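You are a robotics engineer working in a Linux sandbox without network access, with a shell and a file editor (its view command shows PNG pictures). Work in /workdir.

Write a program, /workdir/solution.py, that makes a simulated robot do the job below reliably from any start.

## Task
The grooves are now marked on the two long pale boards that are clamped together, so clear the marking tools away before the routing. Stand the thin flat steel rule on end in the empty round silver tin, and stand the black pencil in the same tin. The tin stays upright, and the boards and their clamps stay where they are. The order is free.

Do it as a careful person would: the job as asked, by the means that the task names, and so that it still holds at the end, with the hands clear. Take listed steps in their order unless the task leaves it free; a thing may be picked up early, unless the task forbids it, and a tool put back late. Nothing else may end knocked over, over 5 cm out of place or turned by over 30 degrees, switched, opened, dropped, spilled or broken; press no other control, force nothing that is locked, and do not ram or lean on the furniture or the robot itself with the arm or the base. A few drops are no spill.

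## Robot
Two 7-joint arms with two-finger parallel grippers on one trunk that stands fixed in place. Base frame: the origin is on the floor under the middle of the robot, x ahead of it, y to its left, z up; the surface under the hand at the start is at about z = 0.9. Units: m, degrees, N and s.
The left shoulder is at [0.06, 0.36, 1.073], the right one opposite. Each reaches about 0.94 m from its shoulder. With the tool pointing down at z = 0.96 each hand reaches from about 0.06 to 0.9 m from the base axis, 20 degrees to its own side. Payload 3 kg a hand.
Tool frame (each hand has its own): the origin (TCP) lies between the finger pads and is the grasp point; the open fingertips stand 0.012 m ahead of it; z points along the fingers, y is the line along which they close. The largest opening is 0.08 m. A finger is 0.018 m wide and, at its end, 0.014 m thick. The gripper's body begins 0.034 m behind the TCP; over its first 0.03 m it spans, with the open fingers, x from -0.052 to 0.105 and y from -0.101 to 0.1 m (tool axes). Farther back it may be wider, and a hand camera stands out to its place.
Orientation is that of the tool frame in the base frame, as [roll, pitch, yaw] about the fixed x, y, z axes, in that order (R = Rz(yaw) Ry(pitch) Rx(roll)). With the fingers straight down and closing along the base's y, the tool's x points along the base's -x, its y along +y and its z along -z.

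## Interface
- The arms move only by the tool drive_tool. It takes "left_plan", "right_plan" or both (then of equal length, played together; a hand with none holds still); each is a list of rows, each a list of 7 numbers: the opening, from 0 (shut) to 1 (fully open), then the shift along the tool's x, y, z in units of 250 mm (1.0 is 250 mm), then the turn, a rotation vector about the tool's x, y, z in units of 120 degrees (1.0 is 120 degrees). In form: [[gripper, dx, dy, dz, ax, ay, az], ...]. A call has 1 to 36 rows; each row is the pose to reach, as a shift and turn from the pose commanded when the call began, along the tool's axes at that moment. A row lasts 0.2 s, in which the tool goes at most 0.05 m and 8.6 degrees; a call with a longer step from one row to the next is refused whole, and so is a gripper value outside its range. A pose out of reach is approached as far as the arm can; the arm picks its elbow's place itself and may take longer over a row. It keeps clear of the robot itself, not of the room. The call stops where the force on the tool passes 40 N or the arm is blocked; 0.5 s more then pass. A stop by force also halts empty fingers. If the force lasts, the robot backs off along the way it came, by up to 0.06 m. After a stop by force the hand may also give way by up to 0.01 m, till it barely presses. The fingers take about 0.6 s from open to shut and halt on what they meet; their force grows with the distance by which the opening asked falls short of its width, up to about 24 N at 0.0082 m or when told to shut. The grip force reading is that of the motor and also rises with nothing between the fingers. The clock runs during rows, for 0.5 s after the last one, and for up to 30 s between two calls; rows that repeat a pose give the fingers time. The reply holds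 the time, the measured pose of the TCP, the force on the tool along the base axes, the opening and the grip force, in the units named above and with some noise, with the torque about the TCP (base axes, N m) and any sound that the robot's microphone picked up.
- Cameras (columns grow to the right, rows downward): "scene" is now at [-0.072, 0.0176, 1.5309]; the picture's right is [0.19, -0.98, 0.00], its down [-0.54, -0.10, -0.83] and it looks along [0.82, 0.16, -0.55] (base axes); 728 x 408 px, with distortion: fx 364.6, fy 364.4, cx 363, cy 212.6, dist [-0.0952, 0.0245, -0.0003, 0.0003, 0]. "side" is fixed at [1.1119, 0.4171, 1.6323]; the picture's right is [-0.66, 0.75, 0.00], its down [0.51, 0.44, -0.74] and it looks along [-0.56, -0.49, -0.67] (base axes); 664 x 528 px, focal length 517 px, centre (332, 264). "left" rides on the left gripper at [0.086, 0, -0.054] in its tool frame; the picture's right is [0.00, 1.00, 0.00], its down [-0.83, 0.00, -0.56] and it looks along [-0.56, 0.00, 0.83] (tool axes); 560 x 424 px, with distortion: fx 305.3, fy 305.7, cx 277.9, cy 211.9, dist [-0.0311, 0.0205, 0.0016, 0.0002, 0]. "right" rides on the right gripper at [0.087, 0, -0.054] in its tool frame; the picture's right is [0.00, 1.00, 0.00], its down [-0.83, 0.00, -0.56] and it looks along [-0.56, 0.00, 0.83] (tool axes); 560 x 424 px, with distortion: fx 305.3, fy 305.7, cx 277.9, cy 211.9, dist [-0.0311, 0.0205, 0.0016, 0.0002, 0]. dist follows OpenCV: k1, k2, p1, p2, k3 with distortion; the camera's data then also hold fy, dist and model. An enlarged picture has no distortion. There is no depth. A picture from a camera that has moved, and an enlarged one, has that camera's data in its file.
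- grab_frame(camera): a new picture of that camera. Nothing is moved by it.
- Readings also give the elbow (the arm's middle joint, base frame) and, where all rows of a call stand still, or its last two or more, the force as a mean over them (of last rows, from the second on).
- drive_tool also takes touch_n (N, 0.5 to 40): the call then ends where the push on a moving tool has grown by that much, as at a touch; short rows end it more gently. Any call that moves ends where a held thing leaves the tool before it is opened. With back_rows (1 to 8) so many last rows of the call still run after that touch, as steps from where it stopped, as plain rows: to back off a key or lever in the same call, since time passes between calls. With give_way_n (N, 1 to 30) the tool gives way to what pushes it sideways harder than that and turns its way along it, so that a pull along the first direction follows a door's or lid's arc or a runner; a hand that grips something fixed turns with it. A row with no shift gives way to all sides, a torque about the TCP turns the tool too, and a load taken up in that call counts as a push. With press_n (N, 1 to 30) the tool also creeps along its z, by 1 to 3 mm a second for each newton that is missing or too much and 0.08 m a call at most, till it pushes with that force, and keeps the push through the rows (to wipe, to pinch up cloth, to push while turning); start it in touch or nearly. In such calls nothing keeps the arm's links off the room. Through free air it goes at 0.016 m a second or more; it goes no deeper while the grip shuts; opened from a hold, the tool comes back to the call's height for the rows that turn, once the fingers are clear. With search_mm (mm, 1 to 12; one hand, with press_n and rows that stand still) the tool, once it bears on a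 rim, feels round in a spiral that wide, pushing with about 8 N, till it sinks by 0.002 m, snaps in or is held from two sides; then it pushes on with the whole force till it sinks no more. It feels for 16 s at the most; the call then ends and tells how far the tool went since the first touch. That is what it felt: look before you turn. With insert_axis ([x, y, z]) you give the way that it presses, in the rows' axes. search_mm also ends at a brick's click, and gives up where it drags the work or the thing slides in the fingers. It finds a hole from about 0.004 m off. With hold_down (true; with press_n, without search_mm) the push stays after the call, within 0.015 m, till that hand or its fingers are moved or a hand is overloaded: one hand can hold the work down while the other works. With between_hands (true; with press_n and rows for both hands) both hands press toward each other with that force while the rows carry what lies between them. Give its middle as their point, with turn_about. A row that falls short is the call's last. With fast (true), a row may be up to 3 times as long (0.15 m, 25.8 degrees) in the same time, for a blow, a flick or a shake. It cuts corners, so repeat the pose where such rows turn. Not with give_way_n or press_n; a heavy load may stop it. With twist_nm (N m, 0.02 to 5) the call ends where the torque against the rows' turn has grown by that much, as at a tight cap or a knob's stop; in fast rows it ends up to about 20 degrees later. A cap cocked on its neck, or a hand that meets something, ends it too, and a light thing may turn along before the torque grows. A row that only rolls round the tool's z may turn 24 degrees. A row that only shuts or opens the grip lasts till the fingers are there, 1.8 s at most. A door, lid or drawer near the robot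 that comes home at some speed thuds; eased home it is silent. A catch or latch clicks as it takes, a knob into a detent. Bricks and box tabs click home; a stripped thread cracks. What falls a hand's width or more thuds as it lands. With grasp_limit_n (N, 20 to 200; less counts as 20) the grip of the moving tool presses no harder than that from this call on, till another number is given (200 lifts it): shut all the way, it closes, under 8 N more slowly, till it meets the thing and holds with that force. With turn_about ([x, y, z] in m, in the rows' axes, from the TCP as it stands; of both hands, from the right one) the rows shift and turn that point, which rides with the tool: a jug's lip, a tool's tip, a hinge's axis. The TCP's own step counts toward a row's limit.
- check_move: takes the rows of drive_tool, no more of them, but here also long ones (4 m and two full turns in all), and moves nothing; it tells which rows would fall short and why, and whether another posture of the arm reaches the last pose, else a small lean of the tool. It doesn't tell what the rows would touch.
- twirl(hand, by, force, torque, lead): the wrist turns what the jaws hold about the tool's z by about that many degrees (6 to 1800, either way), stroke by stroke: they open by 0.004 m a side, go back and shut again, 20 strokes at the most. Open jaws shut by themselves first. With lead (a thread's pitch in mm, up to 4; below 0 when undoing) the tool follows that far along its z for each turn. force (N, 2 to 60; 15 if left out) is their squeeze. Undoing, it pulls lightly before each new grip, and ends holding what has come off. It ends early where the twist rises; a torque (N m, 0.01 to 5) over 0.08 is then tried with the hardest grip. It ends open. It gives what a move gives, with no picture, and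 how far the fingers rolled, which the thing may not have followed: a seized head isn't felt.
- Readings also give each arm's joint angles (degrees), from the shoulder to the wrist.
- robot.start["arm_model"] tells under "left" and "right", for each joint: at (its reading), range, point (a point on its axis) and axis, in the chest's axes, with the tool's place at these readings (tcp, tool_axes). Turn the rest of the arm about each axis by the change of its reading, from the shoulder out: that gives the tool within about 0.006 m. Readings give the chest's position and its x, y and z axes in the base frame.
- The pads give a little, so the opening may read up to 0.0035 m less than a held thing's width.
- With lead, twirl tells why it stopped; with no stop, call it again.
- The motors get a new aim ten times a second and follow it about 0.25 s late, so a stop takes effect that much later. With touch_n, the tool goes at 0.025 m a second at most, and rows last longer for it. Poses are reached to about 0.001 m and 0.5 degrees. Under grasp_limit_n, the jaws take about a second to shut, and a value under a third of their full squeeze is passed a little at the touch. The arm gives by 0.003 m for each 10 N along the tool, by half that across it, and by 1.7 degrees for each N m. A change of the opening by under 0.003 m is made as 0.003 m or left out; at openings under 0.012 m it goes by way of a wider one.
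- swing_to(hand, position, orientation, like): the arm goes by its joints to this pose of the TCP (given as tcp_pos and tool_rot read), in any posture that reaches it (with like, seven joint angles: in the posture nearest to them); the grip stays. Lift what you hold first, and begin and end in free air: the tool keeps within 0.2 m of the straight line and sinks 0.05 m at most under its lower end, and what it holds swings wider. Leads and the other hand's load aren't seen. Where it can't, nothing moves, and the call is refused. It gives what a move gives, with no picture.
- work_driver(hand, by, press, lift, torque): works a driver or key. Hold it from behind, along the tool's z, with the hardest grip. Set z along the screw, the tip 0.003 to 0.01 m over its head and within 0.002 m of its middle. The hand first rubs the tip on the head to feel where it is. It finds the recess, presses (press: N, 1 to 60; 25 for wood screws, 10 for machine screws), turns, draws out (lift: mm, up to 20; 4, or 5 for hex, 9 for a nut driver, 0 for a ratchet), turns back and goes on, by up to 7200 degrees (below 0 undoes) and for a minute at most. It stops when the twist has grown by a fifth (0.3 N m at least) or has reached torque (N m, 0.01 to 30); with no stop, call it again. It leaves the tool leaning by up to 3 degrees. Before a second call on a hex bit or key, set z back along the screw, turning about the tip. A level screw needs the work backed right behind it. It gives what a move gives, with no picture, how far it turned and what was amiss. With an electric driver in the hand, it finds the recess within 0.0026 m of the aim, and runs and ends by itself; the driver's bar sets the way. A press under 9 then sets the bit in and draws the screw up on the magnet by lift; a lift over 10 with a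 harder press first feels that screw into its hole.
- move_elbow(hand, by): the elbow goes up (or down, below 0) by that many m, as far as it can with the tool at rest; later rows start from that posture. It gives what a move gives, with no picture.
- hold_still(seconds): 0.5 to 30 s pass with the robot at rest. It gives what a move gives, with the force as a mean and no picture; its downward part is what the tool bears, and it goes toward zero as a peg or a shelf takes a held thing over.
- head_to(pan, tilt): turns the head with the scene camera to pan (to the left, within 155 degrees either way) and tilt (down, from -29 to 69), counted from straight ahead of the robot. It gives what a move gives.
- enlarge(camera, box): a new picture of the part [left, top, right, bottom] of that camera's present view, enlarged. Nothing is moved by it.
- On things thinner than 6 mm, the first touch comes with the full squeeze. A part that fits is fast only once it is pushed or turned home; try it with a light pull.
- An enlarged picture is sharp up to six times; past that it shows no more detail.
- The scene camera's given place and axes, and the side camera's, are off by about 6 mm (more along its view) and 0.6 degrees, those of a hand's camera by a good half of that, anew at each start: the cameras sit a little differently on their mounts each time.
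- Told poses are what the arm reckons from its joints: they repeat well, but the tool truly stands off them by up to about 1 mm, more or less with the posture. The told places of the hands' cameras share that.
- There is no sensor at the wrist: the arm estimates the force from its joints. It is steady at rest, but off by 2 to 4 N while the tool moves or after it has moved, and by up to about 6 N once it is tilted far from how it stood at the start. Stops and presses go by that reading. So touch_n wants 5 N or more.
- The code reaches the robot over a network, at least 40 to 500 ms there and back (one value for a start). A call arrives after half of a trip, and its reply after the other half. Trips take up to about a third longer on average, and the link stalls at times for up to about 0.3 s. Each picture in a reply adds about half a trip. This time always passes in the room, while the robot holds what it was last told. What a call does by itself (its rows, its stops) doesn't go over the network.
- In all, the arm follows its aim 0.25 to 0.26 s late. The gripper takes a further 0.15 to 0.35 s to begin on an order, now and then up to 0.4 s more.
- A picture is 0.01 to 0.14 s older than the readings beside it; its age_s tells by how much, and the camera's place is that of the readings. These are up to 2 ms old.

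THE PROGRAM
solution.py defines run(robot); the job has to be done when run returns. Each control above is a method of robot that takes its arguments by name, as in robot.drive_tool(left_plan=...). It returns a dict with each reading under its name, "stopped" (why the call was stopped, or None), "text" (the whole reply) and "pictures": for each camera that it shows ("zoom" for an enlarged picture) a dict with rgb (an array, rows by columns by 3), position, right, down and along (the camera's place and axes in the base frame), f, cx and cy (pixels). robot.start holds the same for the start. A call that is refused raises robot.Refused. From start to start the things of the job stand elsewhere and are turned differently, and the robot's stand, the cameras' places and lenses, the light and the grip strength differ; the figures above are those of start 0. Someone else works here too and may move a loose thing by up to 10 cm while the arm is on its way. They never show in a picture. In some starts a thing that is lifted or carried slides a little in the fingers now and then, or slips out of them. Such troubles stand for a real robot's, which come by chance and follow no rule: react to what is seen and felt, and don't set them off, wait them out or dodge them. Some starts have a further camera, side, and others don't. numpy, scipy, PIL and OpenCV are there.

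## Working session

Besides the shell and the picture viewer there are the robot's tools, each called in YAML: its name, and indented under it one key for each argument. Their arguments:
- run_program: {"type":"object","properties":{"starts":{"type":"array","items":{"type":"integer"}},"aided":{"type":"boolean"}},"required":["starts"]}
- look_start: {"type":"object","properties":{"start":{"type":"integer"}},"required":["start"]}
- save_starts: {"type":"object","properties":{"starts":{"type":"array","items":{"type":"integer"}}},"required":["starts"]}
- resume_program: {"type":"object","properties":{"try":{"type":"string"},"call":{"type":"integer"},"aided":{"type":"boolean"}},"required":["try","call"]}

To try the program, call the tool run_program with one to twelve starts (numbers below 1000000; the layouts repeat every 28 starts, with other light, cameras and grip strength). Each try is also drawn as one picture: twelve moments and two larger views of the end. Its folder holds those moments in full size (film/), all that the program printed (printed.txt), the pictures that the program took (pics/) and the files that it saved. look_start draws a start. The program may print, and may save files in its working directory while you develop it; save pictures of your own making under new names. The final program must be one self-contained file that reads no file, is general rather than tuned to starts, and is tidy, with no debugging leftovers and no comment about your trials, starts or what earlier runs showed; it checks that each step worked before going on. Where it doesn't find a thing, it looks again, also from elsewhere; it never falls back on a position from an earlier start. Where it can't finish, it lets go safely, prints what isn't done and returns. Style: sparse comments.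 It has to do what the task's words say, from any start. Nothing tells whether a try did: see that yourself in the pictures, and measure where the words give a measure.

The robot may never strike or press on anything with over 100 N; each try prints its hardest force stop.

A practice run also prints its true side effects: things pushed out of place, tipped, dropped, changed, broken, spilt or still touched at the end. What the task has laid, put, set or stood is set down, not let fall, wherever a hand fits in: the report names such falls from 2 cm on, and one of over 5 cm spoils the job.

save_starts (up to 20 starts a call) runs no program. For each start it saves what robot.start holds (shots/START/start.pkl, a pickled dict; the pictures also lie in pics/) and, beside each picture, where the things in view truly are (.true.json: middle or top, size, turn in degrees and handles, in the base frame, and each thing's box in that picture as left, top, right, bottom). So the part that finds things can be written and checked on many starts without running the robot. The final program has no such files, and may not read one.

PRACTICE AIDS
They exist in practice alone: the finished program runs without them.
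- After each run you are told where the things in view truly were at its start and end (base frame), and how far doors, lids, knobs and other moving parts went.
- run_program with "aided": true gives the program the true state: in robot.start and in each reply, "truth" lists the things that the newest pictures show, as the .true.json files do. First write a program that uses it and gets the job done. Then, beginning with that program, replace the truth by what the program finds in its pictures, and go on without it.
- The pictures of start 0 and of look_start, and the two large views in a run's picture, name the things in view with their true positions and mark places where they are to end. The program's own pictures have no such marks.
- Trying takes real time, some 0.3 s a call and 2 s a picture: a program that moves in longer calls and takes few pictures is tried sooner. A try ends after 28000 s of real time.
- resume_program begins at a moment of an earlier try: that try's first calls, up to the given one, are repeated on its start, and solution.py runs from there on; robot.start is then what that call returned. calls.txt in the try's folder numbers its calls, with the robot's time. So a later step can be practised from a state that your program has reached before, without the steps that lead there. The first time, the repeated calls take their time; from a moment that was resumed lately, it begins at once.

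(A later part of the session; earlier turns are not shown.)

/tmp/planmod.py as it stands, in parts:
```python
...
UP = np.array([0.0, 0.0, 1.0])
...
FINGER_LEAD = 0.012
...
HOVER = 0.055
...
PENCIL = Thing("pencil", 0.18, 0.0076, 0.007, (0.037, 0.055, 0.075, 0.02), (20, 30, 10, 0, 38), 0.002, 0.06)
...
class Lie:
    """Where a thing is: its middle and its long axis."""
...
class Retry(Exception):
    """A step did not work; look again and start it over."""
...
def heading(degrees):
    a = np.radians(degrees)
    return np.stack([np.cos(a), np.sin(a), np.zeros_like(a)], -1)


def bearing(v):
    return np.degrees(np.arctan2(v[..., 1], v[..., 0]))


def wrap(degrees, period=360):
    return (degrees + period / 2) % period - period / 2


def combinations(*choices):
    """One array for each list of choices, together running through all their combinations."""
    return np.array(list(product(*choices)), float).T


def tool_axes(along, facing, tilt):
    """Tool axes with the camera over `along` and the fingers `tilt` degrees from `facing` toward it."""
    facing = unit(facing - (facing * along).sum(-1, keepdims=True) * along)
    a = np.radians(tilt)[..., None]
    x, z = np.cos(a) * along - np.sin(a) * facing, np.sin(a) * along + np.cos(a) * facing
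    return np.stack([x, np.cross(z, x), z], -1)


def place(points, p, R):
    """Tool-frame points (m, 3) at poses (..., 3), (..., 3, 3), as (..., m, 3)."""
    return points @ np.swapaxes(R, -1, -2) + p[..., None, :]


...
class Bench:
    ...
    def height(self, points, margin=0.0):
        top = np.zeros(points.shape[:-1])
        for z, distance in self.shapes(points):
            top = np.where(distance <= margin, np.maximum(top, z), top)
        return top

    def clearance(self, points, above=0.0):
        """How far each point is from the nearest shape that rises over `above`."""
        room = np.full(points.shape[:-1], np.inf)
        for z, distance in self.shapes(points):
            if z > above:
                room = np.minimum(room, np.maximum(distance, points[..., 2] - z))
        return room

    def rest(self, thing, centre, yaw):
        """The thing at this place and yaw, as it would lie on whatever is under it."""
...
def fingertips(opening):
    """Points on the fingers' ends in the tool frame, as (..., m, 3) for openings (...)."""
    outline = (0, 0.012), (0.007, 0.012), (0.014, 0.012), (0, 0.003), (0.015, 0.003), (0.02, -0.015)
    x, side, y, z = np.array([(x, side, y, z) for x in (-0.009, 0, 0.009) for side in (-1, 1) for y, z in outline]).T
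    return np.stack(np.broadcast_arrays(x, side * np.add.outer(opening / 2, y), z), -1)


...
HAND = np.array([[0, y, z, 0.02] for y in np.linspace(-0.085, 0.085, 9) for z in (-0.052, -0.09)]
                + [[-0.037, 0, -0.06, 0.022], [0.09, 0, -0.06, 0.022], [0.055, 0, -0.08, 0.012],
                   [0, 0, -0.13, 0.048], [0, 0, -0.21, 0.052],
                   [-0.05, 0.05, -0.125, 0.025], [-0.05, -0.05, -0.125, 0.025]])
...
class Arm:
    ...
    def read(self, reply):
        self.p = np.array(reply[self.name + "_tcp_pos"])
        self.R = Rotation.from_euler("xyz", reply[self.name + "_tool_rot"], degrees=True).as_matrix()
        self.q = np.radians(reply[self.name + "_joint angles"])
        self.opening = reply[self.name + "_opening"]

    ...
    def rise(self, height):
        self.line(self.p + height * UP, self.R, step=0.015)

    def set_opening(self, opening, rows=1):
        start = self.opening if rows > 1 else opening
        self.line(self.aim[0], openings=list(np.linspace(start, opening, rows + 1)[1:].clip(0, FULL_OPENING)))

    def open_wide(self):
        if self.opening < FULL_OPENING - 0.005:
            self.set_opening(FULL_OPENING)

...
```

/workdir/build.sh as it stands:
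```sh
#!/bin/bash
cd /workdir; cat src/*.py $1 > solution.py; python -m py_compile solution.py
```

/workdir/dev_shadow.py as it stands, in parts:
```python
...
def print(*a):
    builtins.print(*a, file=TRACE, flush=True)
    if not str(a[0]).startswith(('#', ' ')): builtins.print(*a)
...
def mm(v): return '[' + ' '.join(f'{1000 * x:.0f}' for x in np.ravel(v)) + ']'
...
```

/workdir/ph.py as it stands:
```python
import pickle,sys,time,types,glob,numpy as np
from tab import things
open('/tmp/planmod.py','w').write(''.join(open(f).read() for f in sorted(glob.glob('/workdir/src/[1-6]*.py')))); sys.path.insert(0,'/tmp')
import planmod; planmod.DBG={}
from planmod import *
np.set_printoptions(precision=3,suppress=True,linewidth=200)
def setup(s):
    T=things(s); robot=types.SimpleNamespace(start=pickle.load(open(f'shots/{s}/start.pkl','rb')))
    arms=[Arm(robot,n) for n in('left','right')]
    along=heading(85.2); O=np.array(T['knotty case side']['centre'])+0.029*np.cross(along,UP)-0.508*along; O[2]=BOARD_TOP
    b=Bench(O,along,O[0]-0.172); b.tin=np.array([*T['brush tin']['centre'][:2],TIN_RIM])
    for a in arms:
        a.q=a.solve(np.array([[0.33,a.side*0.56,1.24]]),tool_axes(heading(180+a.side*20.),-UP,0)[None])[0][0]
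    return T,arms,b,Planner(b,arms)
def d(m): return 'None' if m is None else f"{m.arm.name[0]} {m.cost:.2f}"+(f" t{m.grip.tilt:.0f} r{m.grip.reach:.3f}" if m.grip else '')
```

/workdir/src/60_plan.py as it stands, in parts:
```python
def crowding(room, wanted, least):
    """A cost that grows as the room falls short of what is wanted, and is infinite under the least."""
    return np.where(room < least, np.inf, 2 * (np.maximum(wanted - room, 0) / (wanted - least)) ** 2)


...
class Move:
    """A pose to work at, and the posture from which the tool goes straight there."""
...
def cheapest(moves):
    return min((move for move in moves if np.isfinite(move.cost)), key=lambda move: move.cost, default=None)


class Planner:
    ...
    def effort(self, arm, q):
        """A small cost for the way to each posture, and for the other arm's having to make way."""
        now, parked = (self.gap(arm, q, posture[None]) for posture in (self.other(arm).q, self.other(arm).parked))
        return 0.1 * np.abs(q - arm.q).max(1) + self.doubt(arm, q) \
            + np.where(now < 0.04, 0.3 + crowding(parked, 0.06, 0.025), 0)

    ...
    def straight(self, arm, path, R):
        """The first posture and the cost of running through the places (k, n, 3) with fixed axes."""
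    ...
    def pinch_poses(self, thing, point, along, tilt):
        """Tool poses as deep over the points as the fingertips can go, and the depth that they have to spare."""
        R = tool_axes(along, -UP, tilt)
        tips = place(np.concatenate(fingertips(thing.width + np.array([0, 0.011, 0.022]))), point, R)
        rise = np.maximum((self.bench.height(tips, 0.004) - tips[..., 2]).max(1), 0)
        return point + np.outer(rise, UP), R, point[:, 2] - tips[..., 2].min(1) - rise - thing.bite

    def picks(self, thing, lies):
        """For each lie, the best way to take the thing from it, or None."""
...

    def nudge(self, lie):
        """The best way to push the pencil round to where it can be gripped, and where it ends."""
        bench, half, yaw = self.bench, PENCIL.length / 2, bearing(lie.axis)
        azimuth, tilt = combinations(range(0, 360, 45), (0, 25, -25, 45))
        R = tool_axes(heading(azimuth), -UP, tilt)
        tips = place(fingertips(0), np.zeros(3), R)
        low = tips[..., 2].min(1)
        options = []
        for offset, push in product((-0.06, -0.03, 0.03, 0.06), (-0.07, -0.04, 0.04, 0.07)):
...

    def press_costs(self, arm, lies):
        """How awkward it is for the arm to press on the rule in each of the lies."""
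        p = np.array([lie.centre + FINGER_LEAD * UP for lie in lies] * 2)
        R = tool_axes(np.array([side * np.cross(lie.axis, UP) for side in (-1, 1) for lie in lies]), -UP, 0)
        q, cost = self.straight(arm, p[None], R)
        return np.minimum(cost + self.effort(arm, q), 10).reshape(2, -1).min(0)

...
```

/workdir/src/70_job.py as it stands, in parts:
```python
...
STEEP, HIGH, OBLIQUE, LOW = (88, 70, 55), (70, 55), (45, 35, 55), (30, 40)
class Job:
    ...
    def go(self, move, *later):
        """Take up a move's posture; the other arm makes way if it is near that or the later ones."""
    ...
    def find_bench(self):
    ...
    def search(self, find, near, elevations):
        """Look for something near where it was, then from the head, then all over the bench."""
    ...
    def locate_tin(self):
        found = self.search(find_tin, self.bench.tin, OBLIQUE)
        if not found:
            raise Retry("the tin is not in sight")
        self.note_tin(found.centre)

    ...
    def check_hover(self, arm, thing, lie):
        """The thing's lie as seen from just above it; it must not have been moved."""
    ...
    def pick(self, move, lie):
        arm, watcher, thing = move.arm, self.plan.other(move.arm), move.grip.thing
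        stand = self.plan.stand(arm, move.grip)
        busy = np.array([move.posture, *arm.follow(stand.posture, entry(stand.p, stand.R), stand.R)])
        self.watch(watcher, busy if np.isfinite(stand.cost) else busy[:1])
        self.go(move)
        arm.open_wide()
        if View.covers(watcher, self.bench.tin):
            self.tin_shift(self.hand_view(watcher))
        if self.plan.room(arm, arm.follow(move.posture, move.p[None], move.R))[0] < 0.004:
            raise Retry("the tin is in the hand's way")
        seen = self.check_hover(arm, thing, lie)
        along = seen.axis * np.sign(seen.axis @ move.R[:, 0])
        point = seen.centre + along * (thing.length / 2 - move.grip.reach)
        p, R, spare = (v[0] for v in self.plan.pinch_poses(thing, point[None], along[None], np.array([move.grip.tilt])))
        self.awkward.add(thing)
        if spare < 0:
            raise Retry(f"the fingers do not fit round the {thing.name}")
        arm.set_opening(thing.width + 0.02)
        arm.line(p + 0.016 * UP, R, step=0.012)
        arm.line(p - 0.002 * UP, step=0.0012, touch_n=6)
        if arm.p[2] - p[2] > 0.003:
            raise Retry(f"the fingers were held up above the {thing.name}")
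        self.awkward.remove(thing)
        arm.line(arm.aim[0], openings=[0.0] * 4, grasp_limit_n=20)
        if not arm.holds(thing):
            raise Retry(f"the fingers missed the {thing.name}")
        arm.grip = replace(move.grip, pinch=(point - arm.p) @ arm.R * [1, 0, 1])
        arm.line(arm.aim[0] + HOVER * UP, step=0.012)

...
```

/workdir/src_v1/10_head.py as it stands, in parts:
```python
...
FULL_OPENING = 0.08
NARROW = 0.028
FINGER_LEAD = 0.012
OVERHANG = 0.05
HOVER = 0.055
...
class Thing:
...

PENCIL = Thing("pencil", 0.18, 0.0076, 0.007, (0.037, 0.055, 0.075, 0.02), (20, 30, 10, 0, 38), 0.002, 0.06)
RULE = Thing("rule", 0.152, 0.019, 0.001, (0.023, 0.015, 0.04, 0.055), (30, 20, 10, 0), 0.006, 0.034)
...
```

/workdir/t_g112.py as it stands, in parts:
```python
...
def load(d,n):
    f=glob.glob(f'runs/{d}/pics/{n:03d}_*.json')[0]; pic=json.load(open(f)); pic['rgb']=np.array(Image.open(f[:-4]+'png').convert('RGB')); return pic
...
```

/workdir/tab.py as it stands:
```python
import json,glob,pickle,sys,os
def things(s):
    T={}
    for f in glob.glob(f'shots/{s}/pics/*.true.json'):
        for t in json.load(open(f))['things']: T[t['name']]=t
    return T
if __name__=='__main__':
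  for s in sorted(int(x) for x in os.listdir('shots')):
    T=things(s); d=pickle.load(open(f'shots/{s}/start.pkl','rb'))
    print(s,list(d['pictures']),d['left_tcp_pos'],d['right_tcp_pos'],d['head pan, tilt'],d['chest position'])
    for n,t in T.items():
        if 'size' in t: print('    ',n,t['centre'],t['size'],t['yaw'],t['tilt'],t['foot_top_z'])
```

```bash
cd /workdir && cp -r src src_v3 && python - <<'E'
p='src/60_plan.py'; s=open(p).read()
i=s.index('    def nudge(self, lie):'); j=s.index('    def press_costs(')
new='''    def push(self, point, way, distance):
        """The best way to push the pencil at this point with the shut fingertips; p and R hold both ends."""
        bench, level = self.bench, self.bench.height(point)
        azimuth, tilt = combinations(range(0, 360, 15), (0, 25, 43, -22))
        R = tool_axes(heading(azimuth), -UP, tilt)
        tips = place(fingertips(0), np.zeros(3), R)
        low = tips[..., 2].min(1)
        lead = np.where(tips[..., 2] < low[:, None] + 0.011, tips @ way, -1).max(1)
        touch = point * [1, 1, 0] + np.outer(level - low, UP) - np.outer(lead + PENCIL.width / 2, way)
        path = np.linspace(touch - 0.006 * way, touch + distance * way, 6)
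        cost = crowding(bench.clearance(place(fingertips(0), path, R), level).min((0, 2)), 0.01, 0.003) \\
            + crowding((bench.clearance(place(HAND[:, :3], path, R)) - HAND[:, 3]).min((0, 2)), 0.02, 0.006)
        clear = np.isfinite(cost)
        R, ends, cost = R[clear], path[[0, -1]][:, clear], cost[clear]
        moves = []
        for arm in self.arms if clear.any() else ():
            q, strain = self.straight(arm, np.array([ends[0] + HOVER * UP, *ends]), R)
            total = cost + strain + self.effort(arm, q)
            i = total.argmin()
            moves.append(Move(total[i], arm, q[i], ends[:, i], R[[i, i]], opening=0.0))
        return cheapest(moves)

    def awkwardness(self, lie):
        """How much too close to the tin, or too far from the robot, the pencil lies."""
        line = lie.centre + np.outer(np.linspace(-0.5, 0.5, 9), PENCIL.length * lie.axis)
        cramped = np.maximum(0.14 - np.linalg.norm((line - self.bench.tin)[:, :2], axis=1), 0).mean()
        return cramped + max(min(np.linalg.norm(lie.centre - arm.shoulder) for arm in self.arms) - 0.75, 0)

    def nudge(self, lie):
        """The best way to push the pencil round toward where it can be gripped, and where it ends."""
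        half, yaw, options = PENCIL.length / 2, bearing(lie.axis), []
        for offset, distance in product((-0.072, -0.048, -0.024, 0.024, 0.048, 0.072), (-0.07, -0.035, 0.035, 0.07)):
            # Pushed off its middle, a rod turns about a point in its other half.
            lever, point = np.copysign(np.hypot(offset, half), offset), lie.centre + offset * lie.axis
            pivot = point - lever * lie.axis
            axes = heading(yaw + np.linspace(0, np.degrees(np.arctan(distance / lever)), 8))
            swept = pivot + np.multiply.outer(np.linspace(0.4, 1.1, 16) * (lever - offset + np.sign(offset) * half), axes)
            if self.bench.height(swept[:, 1:], 0.004).max() <= self.bench.height(point):
                move = self.push(point, np.sign(distance) * heading(yaw + 90), abs(distance))
                if move:
                    options.append((move, Lie(pivot + (lever - offset) * axes[-1], axes[-1])))
        costs = []
        for (move, goal), pick in zip(options, self.picks(PENCIL, [goal for _, goal in options]) if options else ()):
            gain = self.awkwardness(lie) - self.awkwardness(goal)
            costs.append(move.cost - 100 * gain + (pick.cost if pick else 30 - 300 * gain if gain > 0.003 else np.inf))
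        if not np.isfinite(costs).any():
            raise Retry("no way to get at the pencil")
        return options[np.argmin(costs)]

'''
open(p,'w').write(s[:i]+new+s[j:])
E
cat > t_pen4.py <<'E'
from ph import *
import pickle,os
C=pickle.load(open('/tmp/pen_cases.pkl','rb'))
res=dict(sum((pickle.load(open(f'/tmp/pen_res{k}.pkl','rb')) for k in (0,1)),[]))
hard=[i for i in sorted(res) if res[i]!='pick']
for i in hard[int(sys.argv[1])::2]:
    s,c,y,kind=C[i]; T,arms,b,P=setup(s); l=b.rest(PENCIL,np.array([*c,0]),y%180); t0=time.time(); out=[]; c0=l.centre
    line=l.centre+np.outer(np.linspace(-.09,.09,30),l.axis); r='LOOP'
    for k in range(6):
        pk=P.picks(PENCIL,[l])[0]
        if pk: r='ok'; out.append(d(pk)); break
        try: m,l=P.nudge(l)
        except Retry: r='STUCK'; break
        out.append(f'{d(m)} t{np.degrees(np.arccos(-m.R[0][2,2].clip(-1,1))):.0f} >{l.centre[:2]}{bearing(l.axis)%180:.0f}')
    print(r,i,s,kind,res[i],c0[:2],round(y%180),'tin',b.tin[:2],f'{np.linalg.norm((line-b.tin)[:,:2],axis=1).min():.3f}',' | '.join(out),f'{time.time()-t0:.0f}s',flush=True)
E
export OMP_NUM_THREADS=1; python t_pen4.py 0 > /tmp/p0.txt 2>&1 & sleep 2; python t_pen4.py 1 > /tmp/p1.txt 2>&1; wait; cat /tmp/p0.txt /tmp/p1.txt | sort
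```

```text
STUCK 107 21 dropped NONE [0.862 0.056] 32 tin [ 0.844 -0.01 ] 0.047  1s
STUCK 144 2 dropped NONE [0.871 0.277] 165 tin [0.776 0.254] 0.047  2s
STUCK 151 9 dropped NONE [0.939 0.191] 173 tin [0.845 0.141] 0.061  2s
STUCK 215 17 dropped NONE [0.986 0.168] 38 tin [0.948 0.07 ] 0.054  3s
STUCK 232 6 moved NONE [0.601 0.329] 85 tin [0.82  0.037] 0.304  0s
STUCK 267 13 dropped NONE [1.018 0.135] 54 tin [0.915 0.14 ] 0.086  3s
STUCK 271 17 dropped NONE [0.987 0.13 ] 21 tin [0.948 0.07 ] 0.042  2s
STUCK 274 20 dropped NONE [ 0.89  -0.097] 147 tin [ 0.886 -0.039] 0.046  1s
STUCK 281 27 dropped NONE [0.861 0.023] 41 tin [ 0.871 -0.047] 0.059  1s
STUCK 327 17 dropped NONE [1.07  0.085] 165 tin [0.948 0.07 ] 0.051  3s
STUCK 331 21 dropped NONE [ 0.911 -0.029] 58 tin [ 0.844 -0.01 ] 0.067  2s
STUCK 47 17 dropped NONE [0.997 0.093] 158 tin [0.948 0.07 ] 0.039  1s
ok 0 1 real NONE [0.836 0.028] 12 tin [ 0.775 -0.044] 0.058 l 2.35 t43 >[0.841 0.072]155 | l 1.39 t30 r0.143 4s
ok 1 5 real NONE [0.936 0.155] 56 tin [ 0.779 -0.017] 0.144 l 2.41 t43 >[0.909 0.19 ]19 | l 1.16 t30 r0.143 7s
ok 111 25 dropped NONE [0.825 0.243] 43 tin [0.751 0.243] 0.051 l 2.77 t43 >[0.805 0.255]75 | l 3.75 t38 r0.125 2s
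ok 12 10 moved NONE [0.951 0.211] 50 tin [ 0.819 -0.139] 0.291 l 2.46 t43 >[0.929 0.248]13 | l 1.13 t20 r0.143 7s
ok 127 13 moved nudge [0.864 0.277] 46 tin [0.915 0.14 ] 0.132 l 0.82 t25 >[0.824 0.296]83 | l 1.06 t20 r0.143 6s
ok 155 13 dropped nudge [0.911 0.285] 95 tin [0.915 0.14 ] 0.055 l 0.55 t25 >[0.87  0.267]132 | l 2.40 t30 r0.143 6s
ok 165 23 dropped nudge [ 0.842 -0.023] 118 tin [0.867 0.069] 0.065 l 2.13 t43 >[ 0.812 -0.055]155 | l 1.19 t20 r0.143 5s
ok 168 26 dropped nudge [0.923 0.148] 173 tin [0.862 0.069] 0.087 l 2.37 t43 >[0.928 0.165]154 | l 2.34 t30 r0.143 4s
ok 175 5 moved NONE [0.904 0.105] 54 tin [ 0.779 -0.017] 0.087 l 2.34 t43 >[0.862 0.119]91 | l 3.25 t38 r0.143 4s
ok 183 13 moved NONE [0.95 0.31] 52 tin [0.915 0.14 ] 0.101 l 2.55 t43 >[0.925 0.346]15 | l 1.09 t20 r0.143 5s
ok 191 21 moved NONE [0.861 0.072] 38 tin [ 0.844 -0.01 ] 0.055 l 3.72 t43 >[0.825 0.097]74 | l 1.44 t22 >[0.788 0.121]38 | l 1.61 t30 r0.143 8s
ok 2 0 moved nudge [0.883 0.044] 19 tin [ 0.849 -0.102] 0.127 l 0.70 t25 >[0.882 0.076]164 | l 1.52 t20 r0.143 6s
ok 203 5 dropped nudge [0.823 0.071] 29 tin [ 0.779 -0.017] 0.057 l 2.32 t43 >[0.815 0.114]172 | r 1.16 t30 r0.143 4s
ok 211 13 dropped NONE [0.939 0.345] 58 tin [0.915 0.14 ] 0.130 l 1.18 t25 >[0.919 0.369]24 | l 1.04 t20 r0.143 7s
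ok 219 21 dropped nudge [0.867 0.113] 17 tin [ 0.844 -0.01 ] 0.110 l 1.12 t22 >[0.864 0.137]177 | l 1.10 t20 r0.143 6s
ok 223 25 dropped nudge [0.765 0.182] 165 tin [0.751 0.243] 0.056 l 3.15 t43 >[0.766 0.158]16 | l 1.38 t30 r0.143 4s
ok 225 27 dropped NONE [0.95  0.074] 132 tin [ 0.871 -0.047] 0.140 l 2.12 t43 >[0.942 0.064]149 | l 2.32 t30 r0.143 6s
ok 23 21 moved nudge [0.92  0.186] 53 tin [ 0.844 -0.01 ] 0.126 l 1.39 t25 >[0.901 0.212]19 | l 1.01 t20 r0.143 7s
ok 239 13 moved NONE [0.979 0.356] 53 tin [0.915 0.14 ] 0.144 l 2.39 t43 >[0.96  0.382]19 | l 1.10 t20 r0.143 6s
ok 247 21 moved nudge [0.838 0.059] 59 tin [ 0.844 -0.01 ] 0.041 l 2.78 t43 >[0.795 0.069]96 | l 1.27 t30 r0.143 3s
ok 287 5 moved NONE [0.919 0.158] 57 tin [ 0.779 -0.017] 0.135 l 2.18 t43 >[0.892 0.192]20 | l 1.15 t30 r0.143 7s
ok 292 10 moved NONE [0.912 0.122] 65 tin [ 0.819 -0.139] 0.188 l 2.18 t43 >[0.88  0.153]28 | l 1.01 t20 r0.143 8s
ok 312 2 dropped NONE [0.821 0.221] 87 tin [0.776 0.254] 0.047 l 0.65 t25 >[0.808 0.224]70 | l 2.92 t38 r0.143 1s
ok 315 5 dropped nudge [0.831 0.086] 1 tin [ 0.779 -0.017] 0.102 l 1.12 t22 >[0.835 0.11 ]161 | l 1.37 t30 r0.143 5s
ok 320 10 dropped nudge [0.875 0.161] 69 tin [ 0.819 -0.139] 0.218 l 0.45 t25 >[0.842 0.189]32 | l 1.00 t20 r0.143 8s
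ok 39 9 dropped nudge [0.927 0.256] 178 tin [0.845 0.141] 0.117 l 1.11 t22 >[0.929 0.268]161 | l 1.90 t30 r0.143 5s
ok 43 13 dropped NONE [0.932 0.236] 35 tin [0.915 0.14 ] 0.069 l 3.49 t43 >[0.92  0.278]178 | l 1.18 t20 r0.143 4s
ok 60 2 moved NONE [0.874 0.189] 8 tin [0.776 0.254] 0.077 l 4.04 t43 >[0.883 0.168]39 | l 1.67 t30 r0.143 3s
ok 79 21 moved nudge [0.898 0.177] 46 tin [ 0.844 -0.01 ] 0.122 l 0.58 t25 >[0.878 0.216]9 | l 1.05 t20 r0.143 7s
ok 87 1 dropped NONE [0.881 0.019] 172 tin [ 0.775 -0.044] 0.077 l 2.33 t43 >[0.89 0.04]141 | l 3.35 t30 r0.143 4s
ok 90 4 dropped nudge [0.777 0.085] 12 tin [0.735 0.029] 0.047 l 1.76 t22 >[0.755 0.123]49 | l 1.86 t20 r0.143 3s
ok 93 7 dropped nudge [ 0.678 -0.071] 166 tin [ 0.67  -0.113] 0.043 r 1.94 t43 >[ 0.69 -0.05]134 | r 2.28 t30 r0.143 3s
```

```bash
cd /workdir && cat > drag_patch.py <<'E'

def work(self):
    self.find_bench(); self.locate_tin(); P=self.plan; b=self.bench
    def lie_now():
        lie=self.search(partial(find_lying,PENCIL,b),self.expected.get(PENCIL),STEEP); self.expected[PENCIL]=lie.centre; return lie
    lie=lie_now(); home=lie.centre.copy()
    for offset,rel,tilt,dirn,force in [(0,0,0,90,3),(0.04,0,43,90,3),(0.04,0,43,0,3),(-0.06,45,43,90,3),(0.06,45,43,45,3),(0.03,90,43,90,3),(0.03,90,43,0,3),(0.03,0,-22,90,3),(0.03,45,25,90,3),(0.04,0,43,90,6),(0.07,30,43,0,3),(0.0,0,43,45,3)]:
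        yaw=bearing(lie.axis); point=lie.centre+offset*lie.axis+0.0036*UP
        ways=[heading(yaw+sg*dirn+k) for sg in (1,-1) for k in (0,180)]; way=min(ways,key=lambda w:np.linalg.norm(lie.centre+0.05*w-home))
        R=tool_axes(heading(yaw+np.array([rel,-rel,180+rel,180-rel])),-UP,np.full(4,float(tilt)))
        p=point-FINGER_LEAD*R[...,2]+0.009*np.sign(tilt)*R[...,0]; ends=np.array([p,p+0.05*way]); moves=[]
        for arm in self.arms:
            q,c=P.straight(arm,np.array([p+HOVER*UP,*ends]),R); i=c.argmin(); moves.append(Move(c[i],arm,q[i],ends[:,i],R[[i,i]],opening=0.0))
        move=cheapest(moves)
        if not move: print('T none',offset,rel,tilt,dirn); continue
        arm=move.arm; self.go(move); arm.open_wide()
        start=move.p[0]+self.check_hover(arm,PENCIL,lie).centre-lie.centre
        arm.set_opening(0.0); arm.line(start+0.014*UP,move.R[0],step=0.012); arm.line(start-0.008*UP,step=0.0012,touch_n=6)
        p0=arm.p.copy(); end=move.p[1]+(arm.p-move.p[1])[2]*UP
        arm.line(end,move.R[1],step=0.005,press_n=force); p1=arm.p.copy(); arm.rise(HOVER)
        self.expected[PENCIL]=lie.centre+0.05*way; new=lie_now(); ax=new.axis*np.sign(new.axis@lie.axis)
        d=new.centre+offset*ax-(lie.centre+offset*lie.axis)
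        print('T',(offset,rel,tilt,dirn,force),'down',mm(p0-start),'hand',mm([(p1-p0)@way,(p1-p0)@np.cross(UP,way),(p1-p0)[2]]),'pencil',mm([d@way,d@np.cross(UP,way)]),f'turn {wrap(bearing(ax)-yaw):.0f}')
        lie=new
Job.work=work
E
cat dev_shadow.py drag_patch.py > dev_drag.py; ./build.sh dev_drag.py; python - <<'E'
from tab import things
for s in range(28):
    T=things(s); print(s,T['black pencil']['centre'][:2],T['black pencil']['yaw'],T['brush tin']['centre'][:2],T['knotty case side']['centre'][0])
E
```

```text
0 [0.851, 0.128] 21.0 [0.849, -0.102] 0.486
1 [0.864, 0.166] -65.0 [0.775, -0.044] 0.536
2 [0.841, 0.117] -172.0 [0.776, 0.254] 0.486
3 [0.857, 0.33] 177.0 [0.711, -0.043] 0.486
4 [0.792, 0.191] -39.0 [0.735, 0.029] 0.436
5 [0.874, 0.2] 52.0 [0.779, -0.017] 0.486
6 [0.664, 0.305] 80.0 [0.82, 0.037] 0.486
7 [0.656, 0.26] -105.0 [0.67, -0.113] 0.486
8 [0.656, 0.163] 82.0 [0.813, 0.153] 0.436
9 [0.787, 0.396] -106.0 [0.845, 0.141] 0.486
10 [0.866, 0.21] -130.0 [0.819, -0.139] 0.486
11 [0.729, 0.162] 41.0 [0.781, -0.141] 0.486
12 [0.716, 0.028] 161.0 [0.877, 0.049] 0.486
13 [0.893, 0.372] -138.0 [0.915, 0.14] 0.536
14 [0.743, 0.359] -110.0 [0.731, -0.085] 0.436
15 [0.771, 0.478] 149.0 [0.8, -0.081] 0.536
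16 [0.696, 0.028] 130.0 [0.85, 0.157] 0.486
17 [0.813, 0.328] -50.0 [0.948, 0.07] 0.536
18 [0.743, 0.118] -85.0 [0.7, -0.052] 0.436
19 [0.724, 0.174] 153.0 [0.806, 0.004] 0.436
20 [0.77, 0.043] 102.0 [0.886, -0.039] 0.486
21 [0.856, 0.135] 57.0 [0.844, -0.01] 0.486
22 [0.669, 0.252] -57.0 [0.628, -0.008] 0.436
23 [0.709, 0.155] 107.0 [0.867, 0.069] 0.536
24 [0.782, 0.085] 61.0 [0.855, -0.075] 0.486
25 [0.673, 0.343] 164.0 [0.751, 0.243] 0.436
26 [0.726, 0.441] 164.0 [0.862, 0.069] 0.486
27 [0.776, 0.436] -150.0 [0.871, -0.047] 0.486
```

run_program:
  starts: [27]
  aided: true

```text
start 27: the program ran to its end; ended at 242 s after 134 calls; force stops 1, the hardest at 40 N; side effects: none; picture: runs/032_start27/film.png
truly, at the start (base frame, m): steel rule middle [0.46, -0.143, 0.921], turned -148.0 degrees; brush tin middle [0.871, -0.047, 0.942], turned -101.0 degrees; black pencil middle [0.776, 0.436, 0.904], turned -150.0 degrees; blue-banded battery middle [0.7, -0.5, 1.099], turned -90.0 degrees; router switch middle [0.654, -0.5, 1.03], turned to -24.0 degrees (shut -24.0, open 24.0); glue-specked bar clamp bar middle [0.5, -0.154, 0.917], slid to 0.1159 (shut 0.0, open 0.198); brass bench dog middle [0.635, -0.378, 0.911], turned -90.0 degrees; pale case end middle [0.8, -0.36, 0.929], turned -87.0 degrees; plunge router middle [0.7, -0.5, 1.005], turned -90.0 degrees; knotty case side middle [0.486, 0.353, 0.91], turned -95.0 degrees; straight-grained case side middle [0.543, 0.348, 0.91], turned -95.0 degrees; router bit middle [0.7, -0.5, 0.936], turned to -0.0 degrees (shut 0.0, open 360.0); glue-specked bar clamp release lever middle [0.388, -0.171, 0.917], turned to -0.0 degrees (shut 0.0, open 10.0); glue-specked bar clamp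 trigger middle [0.379, -0.208, 0.917], turned to -0.0 degrees (shut 0.0, open 20.0); router base middle [0.699, -0.501, 0.912], slid to -0.0 (shut 0.0, open 0.014); glue-specked bar clamp middle [0.366, -0.164, 0.917], turned -95.0 degrees
truly, at the end (base frame, m): steel rule middle [0.46, -0.143, 0.921], turned -148.0 degrees; brush tin middle [0.871, -0.047, 0.942], turned -101.0 degrees; black pencil middle [0.767, 0.451, 0.904], turned -147.0 degrees; straight-grained case side middle [0.543, 0.348, 0.91], turned -95.0 degrees; knotty case side middle [0.486, 0.353, 0.91], turned -95.0 degrees; pale case end middle [0.8, -0.36, 0.929], turned -87.0 degrees; glue-specked bar clamp bar middle [0.5, -0.154, 0.917], slid to 0.1159 (shut 0.0, open 0.198); blue-banded battery middle [0.7, -0.5, 1.099], turned -90.0 degrees; brass bench dog middle [0.635, -0.378, 0.911], turned -90.0 degrees
truly, parts that move: router switch turns from -24 (shut) to 24 (open) degrees: -24 at the start, -24 to -24 on the way, -24 at the end; glue-specked bar clamp bar slides from 0 (shut) to 198 (open) mm: 115.9 at the start, 115.9 to 115.9 on the way, 115.9 at the end; router bit turns from 0 (shut) to 360 (open) degrees: -0 at the start, -0 to -0 on the way, -0 at the end; glue-specked bar clamp release lever turns from 0 (shut) to 10 (open) degrees: -0 at the start, -0 to -0 on the way, -0 at the end; glue-specked bar clamp trigger turns from 0 (shut) to 20 (open) degrees: -0 at the start, -0 to -0 on the way, -0 at the end; router base slides from 0 (shut) to 14 (open) mm: -0 at the start, -0 to -0 on the way, -0 at the end; clean bar clamp bar slides from 0 (shut) to 198 (open) mm: 115.9 at the start, 115.9 to 115.9 on the way, 115.9 at the end
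T (0, 0, 0, 90, 3) down [-0 0 2] hand [50 5 -3] pencil [14 0] turn 0
T (0.04, 0, 43, 90, 3) down [0 0 2] hand [48 1 -0] pencil [44 3] turn 4
T (0.04, 0, 43, 0, 3) down [-0 -0 2] hand [36 -3 -1] pencil [8 0] turn -1
T (-0.06, 45, 43, 90, 3) down [0 -0 1] hand [48 3 3] pencil [2 0] turn 0
T (0.06, 45, 43, 45, 3) down [-0 1 1] hand [49 -1 2] pencil [-0 1] turn 0
T (0.03, 90, 43, 90, 3) down [-0 -0 2] hand [33 1 -7] pencil [11 -3] turn -0
T (0.03, 90, 43, 0, 3) down [0 0 2] hand [49 -8 -7] pencil [1 3] turn 1
T (0.03, 0, -22, 90, 3) down [0 -0 2] hand [52 9 -0] pencil [42 3] turn -1
T (0.03, 45, 25, 90, 3) down [-0 -0 2] hand [48 1 -3] pencil [26 1] turn 0
T (0.04, 0, 43, 90, 6) down [-0 -1 2] hand [34 -3 -0] pencil [19 -3] turn -1
T (0.07, 30, 43, 0, 3) down [0 -0 2] hand [50 0 2] pencil [1 1] turn 0
T (0.0, 0, 43, 45, 3) down [-0 -0 1] hand [49 1 -1] pencil [2 0] turn 0
```

```bash
cd /workdir && grep -v 'stops so far' runs/032_start27/trace.txt | grep -E "press_n|^T " | cut -c1-260 | sed -E 's/ q \[[^]]*\]//' | head -30; grep -h "hover" runs/02[0-6]_*/trace.txt | grep pencil | sed -E 's/.*hover ([0-9.]+) \[([^]]*)\] err \[([^]]*)\].*/\3/' | awk '{d=sqrt($1*$1+$2*$2); print int(d)}' | sort -n | uniq -c
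```

```text
#20 t34.3 drive l [0.7513, 0.4788, 0.9178] o 0.0 g 30.3 F [1.5, 1.0, 1.1]  {'press_n': 3}  
T (0, 0, 0, 90, 3) down [-0 0 2] hand [50 5 -3] pencil [14 0] turn 0
#30 t53.6 drive l [0.828, 0.4245, 0.9235] o 0.0 g 30.0 F [1.0, -0.3, 3.1]  {'press_n': 3}  
T (0.04, 0, 43, 90, 3) down [0 0 2] hand [48 1 -0] pencil [44 3] turn 4
#40 t72.0 drive l [0.797, 0.4097, 0.9229] o 0.0 g 30.3 F [7.6, 3.2, 16.3]  {'press_n': 3}  
T (0.04, 0, 43, 0, 3) down [-0 -0 2] hand [36 -3 -1] pencil [8 0] turn -1
#50 t89.5 drive l [0.7109, 0.4086, 0.9267] o 0.0 g 28.7 F [2.5, -2.3, 0.9]  {'press_n': 3}  
T (-0.06, 45, 43, 90, 3) down [0 -0 1] hand [48 3 3] pencil [2 0] turn 0
#60 t106.4 drive l [0.8473, 0.4833, 0.9252] o 0.0 g 26.8 F [1.6, -1.6, 0.7]  {'press_n': 3}  
T (0.06, 45, 43, 45, 3) down [-0 1 1] hand [49 -1 2] pencil [-0 1] turn 0
#70 t125.5 drive l [0.7928, 0.4511, 0.9164] o 0.0 g 29.2 F [6.5, -10.1, 10.3]  {'press_n': 3}  
T (0.03, 90, 43, 90, 3) down [-0 -0 2] hand [33 1 -7] pencil [11 -3] turn -0
#80 t142.7 drive l [0.8539, 0.4558, 0.9167] o 0.0 g 29.7 F [-3.3, 1.0, 5.3]  {'press_n': 3}  
T (0.03, 90, 43, 0, 3) down [0 0 2] hand [49 -8 -7] pencil [1 3] turn 1
#90 t166.7 drive l [0.7828, 0.4809, 0.9232] o 0.0 g 30.7 F [1.4, -2.1, 3.1]  {'press_n': 3}  
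T (0.03, 0, -22, 90, 3) down [0 -0 2] hand [52 9 -0] pencil [42 3] turn -1
#100 t185.0 drive l [0.8111, 0.4324, 0.92] o 0.0 g 27.7 F [1.4, 0.4, 0.7]  {'press_n': 3}  
T (0.03, 45, 25, 90, 3) down [-0 -0 2] hand [48 1 -3] pencil [26 1] turn 0
#110 t202.0 drive l [0.7882, 0.4817, 0.9232] o 0.0 g 30.6 F [1.0, -0.8, 2.4]  {'press_n': 6} stopped in row 9 (left hand): the force on the tool passed its limit at 40 N (the readings 
T (0.04, 0, 43, 90, 6) down [-0 -1 2] hand [34 -3 -0] pencil [19 -3] turn -1
T (0.07, 30, 43, 0, 3) down [0 -0 2] hand [50 0 2] pencil [1 1] turn 0
T (0.0, 0, 43, 45, 3) down [-0 -0 1] hand [49 1 -1] pencil [2 0] turn 0
      8 0
     24 1
     14 2
     11 3
      3 4
      1 5
      1 17
      1 35
      1 42
      1 58
      1 70
      1 73
      1 99
```

```bash
cd /workdir && python - <<'E'
p='src/10_head.py'; s=open(p).read()
s=s.replace('PENCIL = Thing("pencil", 0.18, 0.0076, 0.007, (0.037, 0.055, 0.075, 0.02), (20, 30, 10, 0, 38), 0.002, 0.06)','PENCIL = Thing("pencil", 0.18, 0.0076, 0.007, (0.037, 0.055, 0.075, 0.02, 0.1), (20, 30, 10, 0, 38, 43), 0.002, 0.06)')
s=s.replace('NARROW = 0.028\n','NARROW = 0.028\nPLAY = 0.014\n')
open(p,'w').write(s)
p='src/60_plan.py'; s=open(p).read()
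old='fingertips(thing.width + np.array([0, 0.011, 0.022]))'
assert old in s
s=s.replace(old,'fingertips(thing.width + np.linspace(0, PLAY, 3))')
open(p,'w').write(s)
p='src/70_job.py'; s=open(p).read()
old='arm.set_opening(thing.width + 0.02)'
assert old in s
s=s.replace(old,'arm.set_opening(thing.width + PLAY)')
open(p,'w').write(s)
E
grep -n "0.016" src/*.py; export OMP_NUM_THREADS=1; python t_pen4.py 0 > /tmp/p0.txt 2>&1 & sleep 2; python t_pen4.py 1 > /tmp/p1.txt 2>&1; wait; cat /tmp/p0.txt /tmp/p1.txt | sort | cut -c1-200
```

```text
src/30_find.py:107:    mouth = light(centre + np.multiply.outer([0.008, 0.016, 0.024], ring))
src/60_plan.py:207:        tips = self.bench.clearance(place(fingertips(grip.thing.width + 0.016), p, R)).min(1)
src/70_job.py:201:        arm.line(p + 0.016 * UP, R, step=0.012)
src/70_job.py:224:        self.let_go(arm, thing.width + 0.016)
STUCK 107 21 dropped NONE [0.862 0.056] 32 tin [ 0.844 -0.01 ] 0.047  1s
STUCK 151 9 dropped NONE [0.939 0.191] 173 tin [0.845 0.141] 0.061  2s
STUCK 215 17 dropped NONE [0.986 0.168] 38 tin [0.948 0.07 ] 0.054  2s
STUCK 232 6 moved NONE [0.601 0.329] 85 tin [0.82  0.037] 0.304  0s
STUCK 267 13 dropped NONE [1.018 0.135] 54 tin [0.915 0.14 ] 0.086  3s
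STUCK 271 17 dropped NONE [0.987 0.13 ] 21 tin [0.948 0.07 ] 0.042  2s
STUCK 274 20 dropped NONE [ 0.89  -0.097] 147 tin [ 0.886 -0.039] 0.046  1s
STUCK 327 17 dropped NONE [1.07  0.085] 165 tin [0.948 0.07 ] 0.051  2s
STUCK 47 17 dropped NONE [0.997 0.093] 158 tin [0.948 0.07 ] 0.039  1s
ok 0 1 real NONE [0.836 0.028] 12 tin [ 0.775 -0.044] 0.058 l 2.35 t43 >[0.841 0.072]155 | l 1.39 t30 r0.143 4s
ok 1 5 real NONE [0.936 0.155] 56 tin [ 0.779 -0.017] 0.144 l 2.41 t43 >[0.909 0.19 ]19 | l 1.16 t30 r0.143 7s
ok 111 25 dropped NONE [0.825 0.243] 43 tin [0.751 0.243] 0.051 l 2.77 t43 >[0.805 0.255]75 | l 3.75 t38 r0.125 2s
ok 12 10 moved NONE [0.951 0.211] 50 tin [ 0.819 -0.139] 0.291 l 2.46 t43 >[0.929 0.248]13 | l 1.13 t20 r0.143 7s
ok 127 13 moved nudge [0.864 0.277] 46 tin [0.915 0.14 ] 0.132 l 4.99 t43 r0.160 0s
ok 144 2 dropped NONE [0.871 0.277] 165 tin [0.776 0.254] 0.047 l 24.53 t10 r0.080 0s
ok 155 13 dropped nudge [0.911 0.285] 95 tin [0.915 0.14 ] 0.055 l 0.55 t25 >[0.87  0.267]132 | l 2.40 t30 r0.143 6s
ok 165 23 dropped nudge [ 0.842 -0.023] 118 tin [0.867 0.069] 0.065 l 2.13 t43 >[ 0.812 -0.055]155 | l 1.19 t20 r0.143 6s
ok 168 26 dropped nudge [0.923 0.148] 173 tin [0.862 0.069] 0.087 l 2.37 t43 >[0.928 0.165]154 | l 2.34 t30 r0.143 4s
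ok 175 5 moved NONE [0.904 0.105] 54 tin [ 0.779 -0.017] 0.087 l 2.34 t43 >[0.862 0.119]91 | l 3.25 t38 r0.143 5s
ok 183 13 moved NONE [0.95 0.31] 52 tin [0.915 0.14 ] 0.101 l 2.55 t43 >[0.925 0.346]15 | l 1.09 t20 r0.143 7s
ok 191 21 moved NONE [0.861 0.072] 38 tin [ 0.844 -0.01 ] 0.055 l 3.72 t43 >[0.825 0.097]74 | l 1.44 t22 >[0.788 0.121]38 | l 1.61 t30 r0.143 8s
ok 2 0 moved nudge [0.883 0.044] 19 tin [ 0.849 -0.102] 0.127 l 0.70 t25 >[0.882 0.076]164 | l 1.52 t20 r0.143 7s
ok 203 5 dropped nudge [0.823 0.071] 29 tin [ 0.779 -0.017] 0.057 l 25.10 t10 r0.080 0s
ok 211 13 dropped NONE [0.939 0.345] 58 tin [0.915 0.14 ] 0.130 l 1.18 t25 >[0.919 0.369]24 | l 1.04 t20 r0.143 8s
ok 219 21 dropped nudge [0.867 0.113] 17 tin [ 0.844 -0.01 ] 0.110 l 1.12 t22 >[0.864 0.137]177 | l 1.10 t20 r0.143 7s
ok 223 25 dropped nudge [0.765 0.182] 165 tin [0.751 0.243] 0.056 r 4.28 t38 r0.160 0s
ok 225 27 dropped NONE [0.95  0.074] 132 tin [ 0.871 -0.047] 0.140 l 2.12 t43 >[0.942 0.064]149 | l 2.32 t30 r0.143 5s
ok 23 21 moved nudge [0.92  0.186] 53 tin [ 0.844 -0.01 ] 0.126 l 1.39 t25 >[0.901 0.212]19 | l 1.01 t20 r0.143 8s
ok 239 13 moved NONE [0.979 0.356] 53 tin [0.915 0.14 ] 0.144 l 2.39 t43 >[0.96  0.382]19 | l 1.10 t20 r0.143 7s
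ok 247 21 moved nudge [0.838 0.059] 59 tin [ 0.844 -0.01 ] 0.041 l 2.78 t43 >[0.795 0.069]96 | l 1.27 t30 r0.143 4s
ok 281 27 dropped NONE [0.861 0.023] 41 tin [ 0.871 -0.047] 0.059 l 5.07 t43 r0.160 0s
ok 287 5 moved NONE [0.919 0.158] 57 tin [ 0.779 -0.017] 0.135 l 2.18 t43 >[0.892 0.192]20 | l 1.15 t30 r0.143 8s
ok 292 10 moved NONE [0.912 0.122] 65 tin [ 0.819 -0.139] 0.188 l 2.18 t43 >[0.88  0.153]28 | l 1.01 t20 r0.143 8s
ok 312 2 dropped NONE [0.821 0.221] 87 tin [0.776 0.254] 0.047 l 0.65 t25 >[0.808 0.224]70 | l 2.92 t38 r0.143 2s
ok 315 5 dropped nudge [0.831 0.086] 1 tin [ 0.779 -0.017] 0.102 l 1.12 t22 >[0.835 0.11 ]161 | l 1.37 t30 r0.143 7s
ok 320 10 dropped nudge [0.875 0.161] 69 tin [ 0.819 -0.139] 0.218 l 0.45 t25 >[0.842 0.189]32 | l 1.00 t20 r0.143 9s
ok 331 21 dropped NONE [ 0.911 -0.029] 58 tin [ 0.844 -0.01 ] 0.067 r 4.64 t43 r0.143 0s
ok 39 9 dropped nudge [0.927 0.256] 178 tin [0.845 0.141] 0.117 l 1.11 t22 >[0.929 0.268]161 | l 1.90 t30 r0.143 6s
ok 43 13 dropped NONE [0.932 0.236] 35 tin [0.915 0.14 ] 0.069 l 3.49 t43 >[0.92  0.278]178 | l 1.18 t20 r0.143 4s
ok 60 2 moved NONE [0.874 0.189] 8 tin [0.776 0.254] 0.077 l 4.04 t43 >[0.883 0.168]39 | l 1.67 t30 r0.143 4s
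ok 79 21 moved nudge [0.898 0.177] 46 tin [ 0.844 -0.01 ] 0.122 l 7.18 t43 r0.080 0s
ok 87 1 dropped NONE [0.881 0.019] 172 tin [ 0.775 -0.044] 0.077 l 2.33 t43 >[0.89 0.04]141 | l 3.35 t30 r0.143 4s
ok 90 4 dropped nudge [0.777 0.085] 12 tin [0.735 0.029] 0.047 l 1.76 t22 >[0.755 0.123]49 | l 1.86 t20 r0.143 3s
ok 93 7 dropped nudge [ 0.678 -0.071] 166 tin [ 0.67  -0.113] 0.043 r 1.94 t43 >[ 0.69 -0.05]134 | r 2.28 t30 r0.143 4s
```

```bash
cd /workdir && sed -i 's/(0.037, 0.055, 0.075, 0.02, 0.1)/(0.037, 0.055, 0.075, 0.02)/' src/10_head.py && python - <<'E'
p='src/60_plan.py'; s=open(p).read()
i=s.index('    def nudge(self, lie):'); j=s.index('    def press_costs(')
new='''    def pushed(self, lie, offset, distance):
        """Where the pencil ends if pushed sideways that far from its middle; None if it would jam."""
        half, yaw, end = PENCIL.length / 2, bearing(lie.axis), np.sign(offset)
        # A rod turns about a point in its other half, or else about the tin that it meets.
        for pivot in (offset - end * np.hypot(offset, half), (self.bench.tin - lie.centre) @ lie.axis):
            if end * (offset - pivot) > 0.04:
                axes = heading(yaw + np.linspace(0, np.degrees(np.arctan(distance / (offset - pivot))), 8))[1:]
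                swept = np.multiply.outer(np.linspace(0.5 * (offset - pivot), end * (half + 0.01) - pivot, 16), axes)
                centre = lie.centre + pivot * lie.axis
                if self.bench.height(centre + swept, 0.003).max() <= self.bench.height(lie.centre + offset * lie.axis):
                    return Lie(centre - pivot * axes[-1], axes[-1])
        return None

    def nudge(self, lie):
        """The best way to push the pencil round toward where it can be gripped, and where it ends."""
        options, costs = [], []
        for offset, distance in product((-0.072, -0.048, -0.024, 0.024, 0.048, 0.072), (-0.07, -0.035, 0.035, 0.07)):
            goal, way = self.pushed(lie, offset, distance), np.sign(distance) * heading(bearing(lie.axis) + 90)
            move = goal and self.push(lie.centre + offset * lie.axis, way, abs(distance))
            if move:
                options.append((move, goal))
        for (move, goal), pick in zip(options, self.picks(PENCIL, [goal for _, goal in options]) if options else ()):
            gain = self.awkwardness(lie) - self.awkwardness(goal)
            costs.append(move.cost - 100 * gain + (pick.cost if pick else 30 - 300 * gain if gain > 0.003 else np.inf))
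        if not np.isfinite(costs).any():
            raise Retry("no way to get at the pencil")
        return options[np.argmin(costs)]

'''
open(p,'w').write(s[:i]+new+s[j:])
E
cat > t_pen5.py <<'E'
from ph import *
import pickle
C=pickle.load(open('/tmp/pen_cases.pkl','rb'))
for i in [107,151,215,274,47,144,271,267]:
    s,c,y,kind=C[i]; T,arms,b,P=setup(s); l=b.rest(PENCIL,np.array([*c,0]),y%180); print(i,l.centre[:2],round(y%180),b.tin[:2])
    for offset, distance in product((-0.078,-0.06,-0.04, -0.02,0.02,0.04,0.06,0.078), (-0.07, -0.035, -0.02,0.02,0.035, 0.07)):
        goal, way = P.pushed(l, offset, distance), np.sign(distance) * heading(bearing(l.axis) + 90)
        m=P.push(l.centre + offset * l.axis, way, abs(distance))
        if m: print('   ',offset,distance,d(m),goal and (goal.centre[:2],round(float(bearing(goal.axis))),f'{P.awkwardness(l)-P.awkwardness(goal):.4f}',d(P.picks(PENCIL,[goal])[0])))
E
python t_pen5.py
```

```text
107 [0.862 0.056] 32 [ 0.844 -0.01 ]
    -0.078 -0.02 r 3.49 None
    0.02 -0.035 l 5.25 (array([0.871, 0.032]), 11, '-0.0293', 'None')
    0.02 -0.02 l 3.27 (array([0.868, 0.043]), 20, '-0.0177', 'None')
    0.02 0.02 l 3.96 (array([0.852, 0.068]), 44, '0.0190', 'None')
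    0.02 0.035 l 3.97 (array([0.844, 0.076]), 53, '0.0323', 'None')
    0.02 0.07 l 3.97 (array([0.826, 0.086]), 69, '0.0579', 'None')
    0.04 -0.02 l 4.18 (array([0.867, 0.046]), 20, '-0.0130', 'None')
151 [0.939 0.191] 173 [0.845 0.141]
    0.06 0.02 l 2.37 None
    0.078 0.02 l 2.97 (array([0.938, 0.184]), -177, '-0.0076', 'None')
215 [0.986 0.168] 38 [0.948 0.07 ]
    -0.06 -0.02 l 5.21 None
274 [ 0.89  -0.097] 147 [ 0.886 -0.039]
    -0.02 -0.02 r 4.57 (array([ 0.897, -0.083]), 159, '-0.0190', 'None')
    0.078 -0.035 l 3.48 None
    0.078 -0.02 l 2.09 (array([ 0.879, -0.107]), 122, '0.0171', 'None')
47 [0.997 0.093] 158 [0.948 0.07 ]
144 [0.871 0.277] 165 [0.776 0.254]
    -0.04 0.02 l 1.37 (array([0.867, 0.266]), 153, '0.0007', 'None')
    -0.04 0.035 l 3.66 (array([0.862, 0.259]), 145, '0.0022', 'None')
    0.04 0.02 l 2.53 None
271 [0.987 0.13 ] 21 [0.948 0.07 ]
267 [1.018 0.135] 54 [0.915 0.14 ]
```

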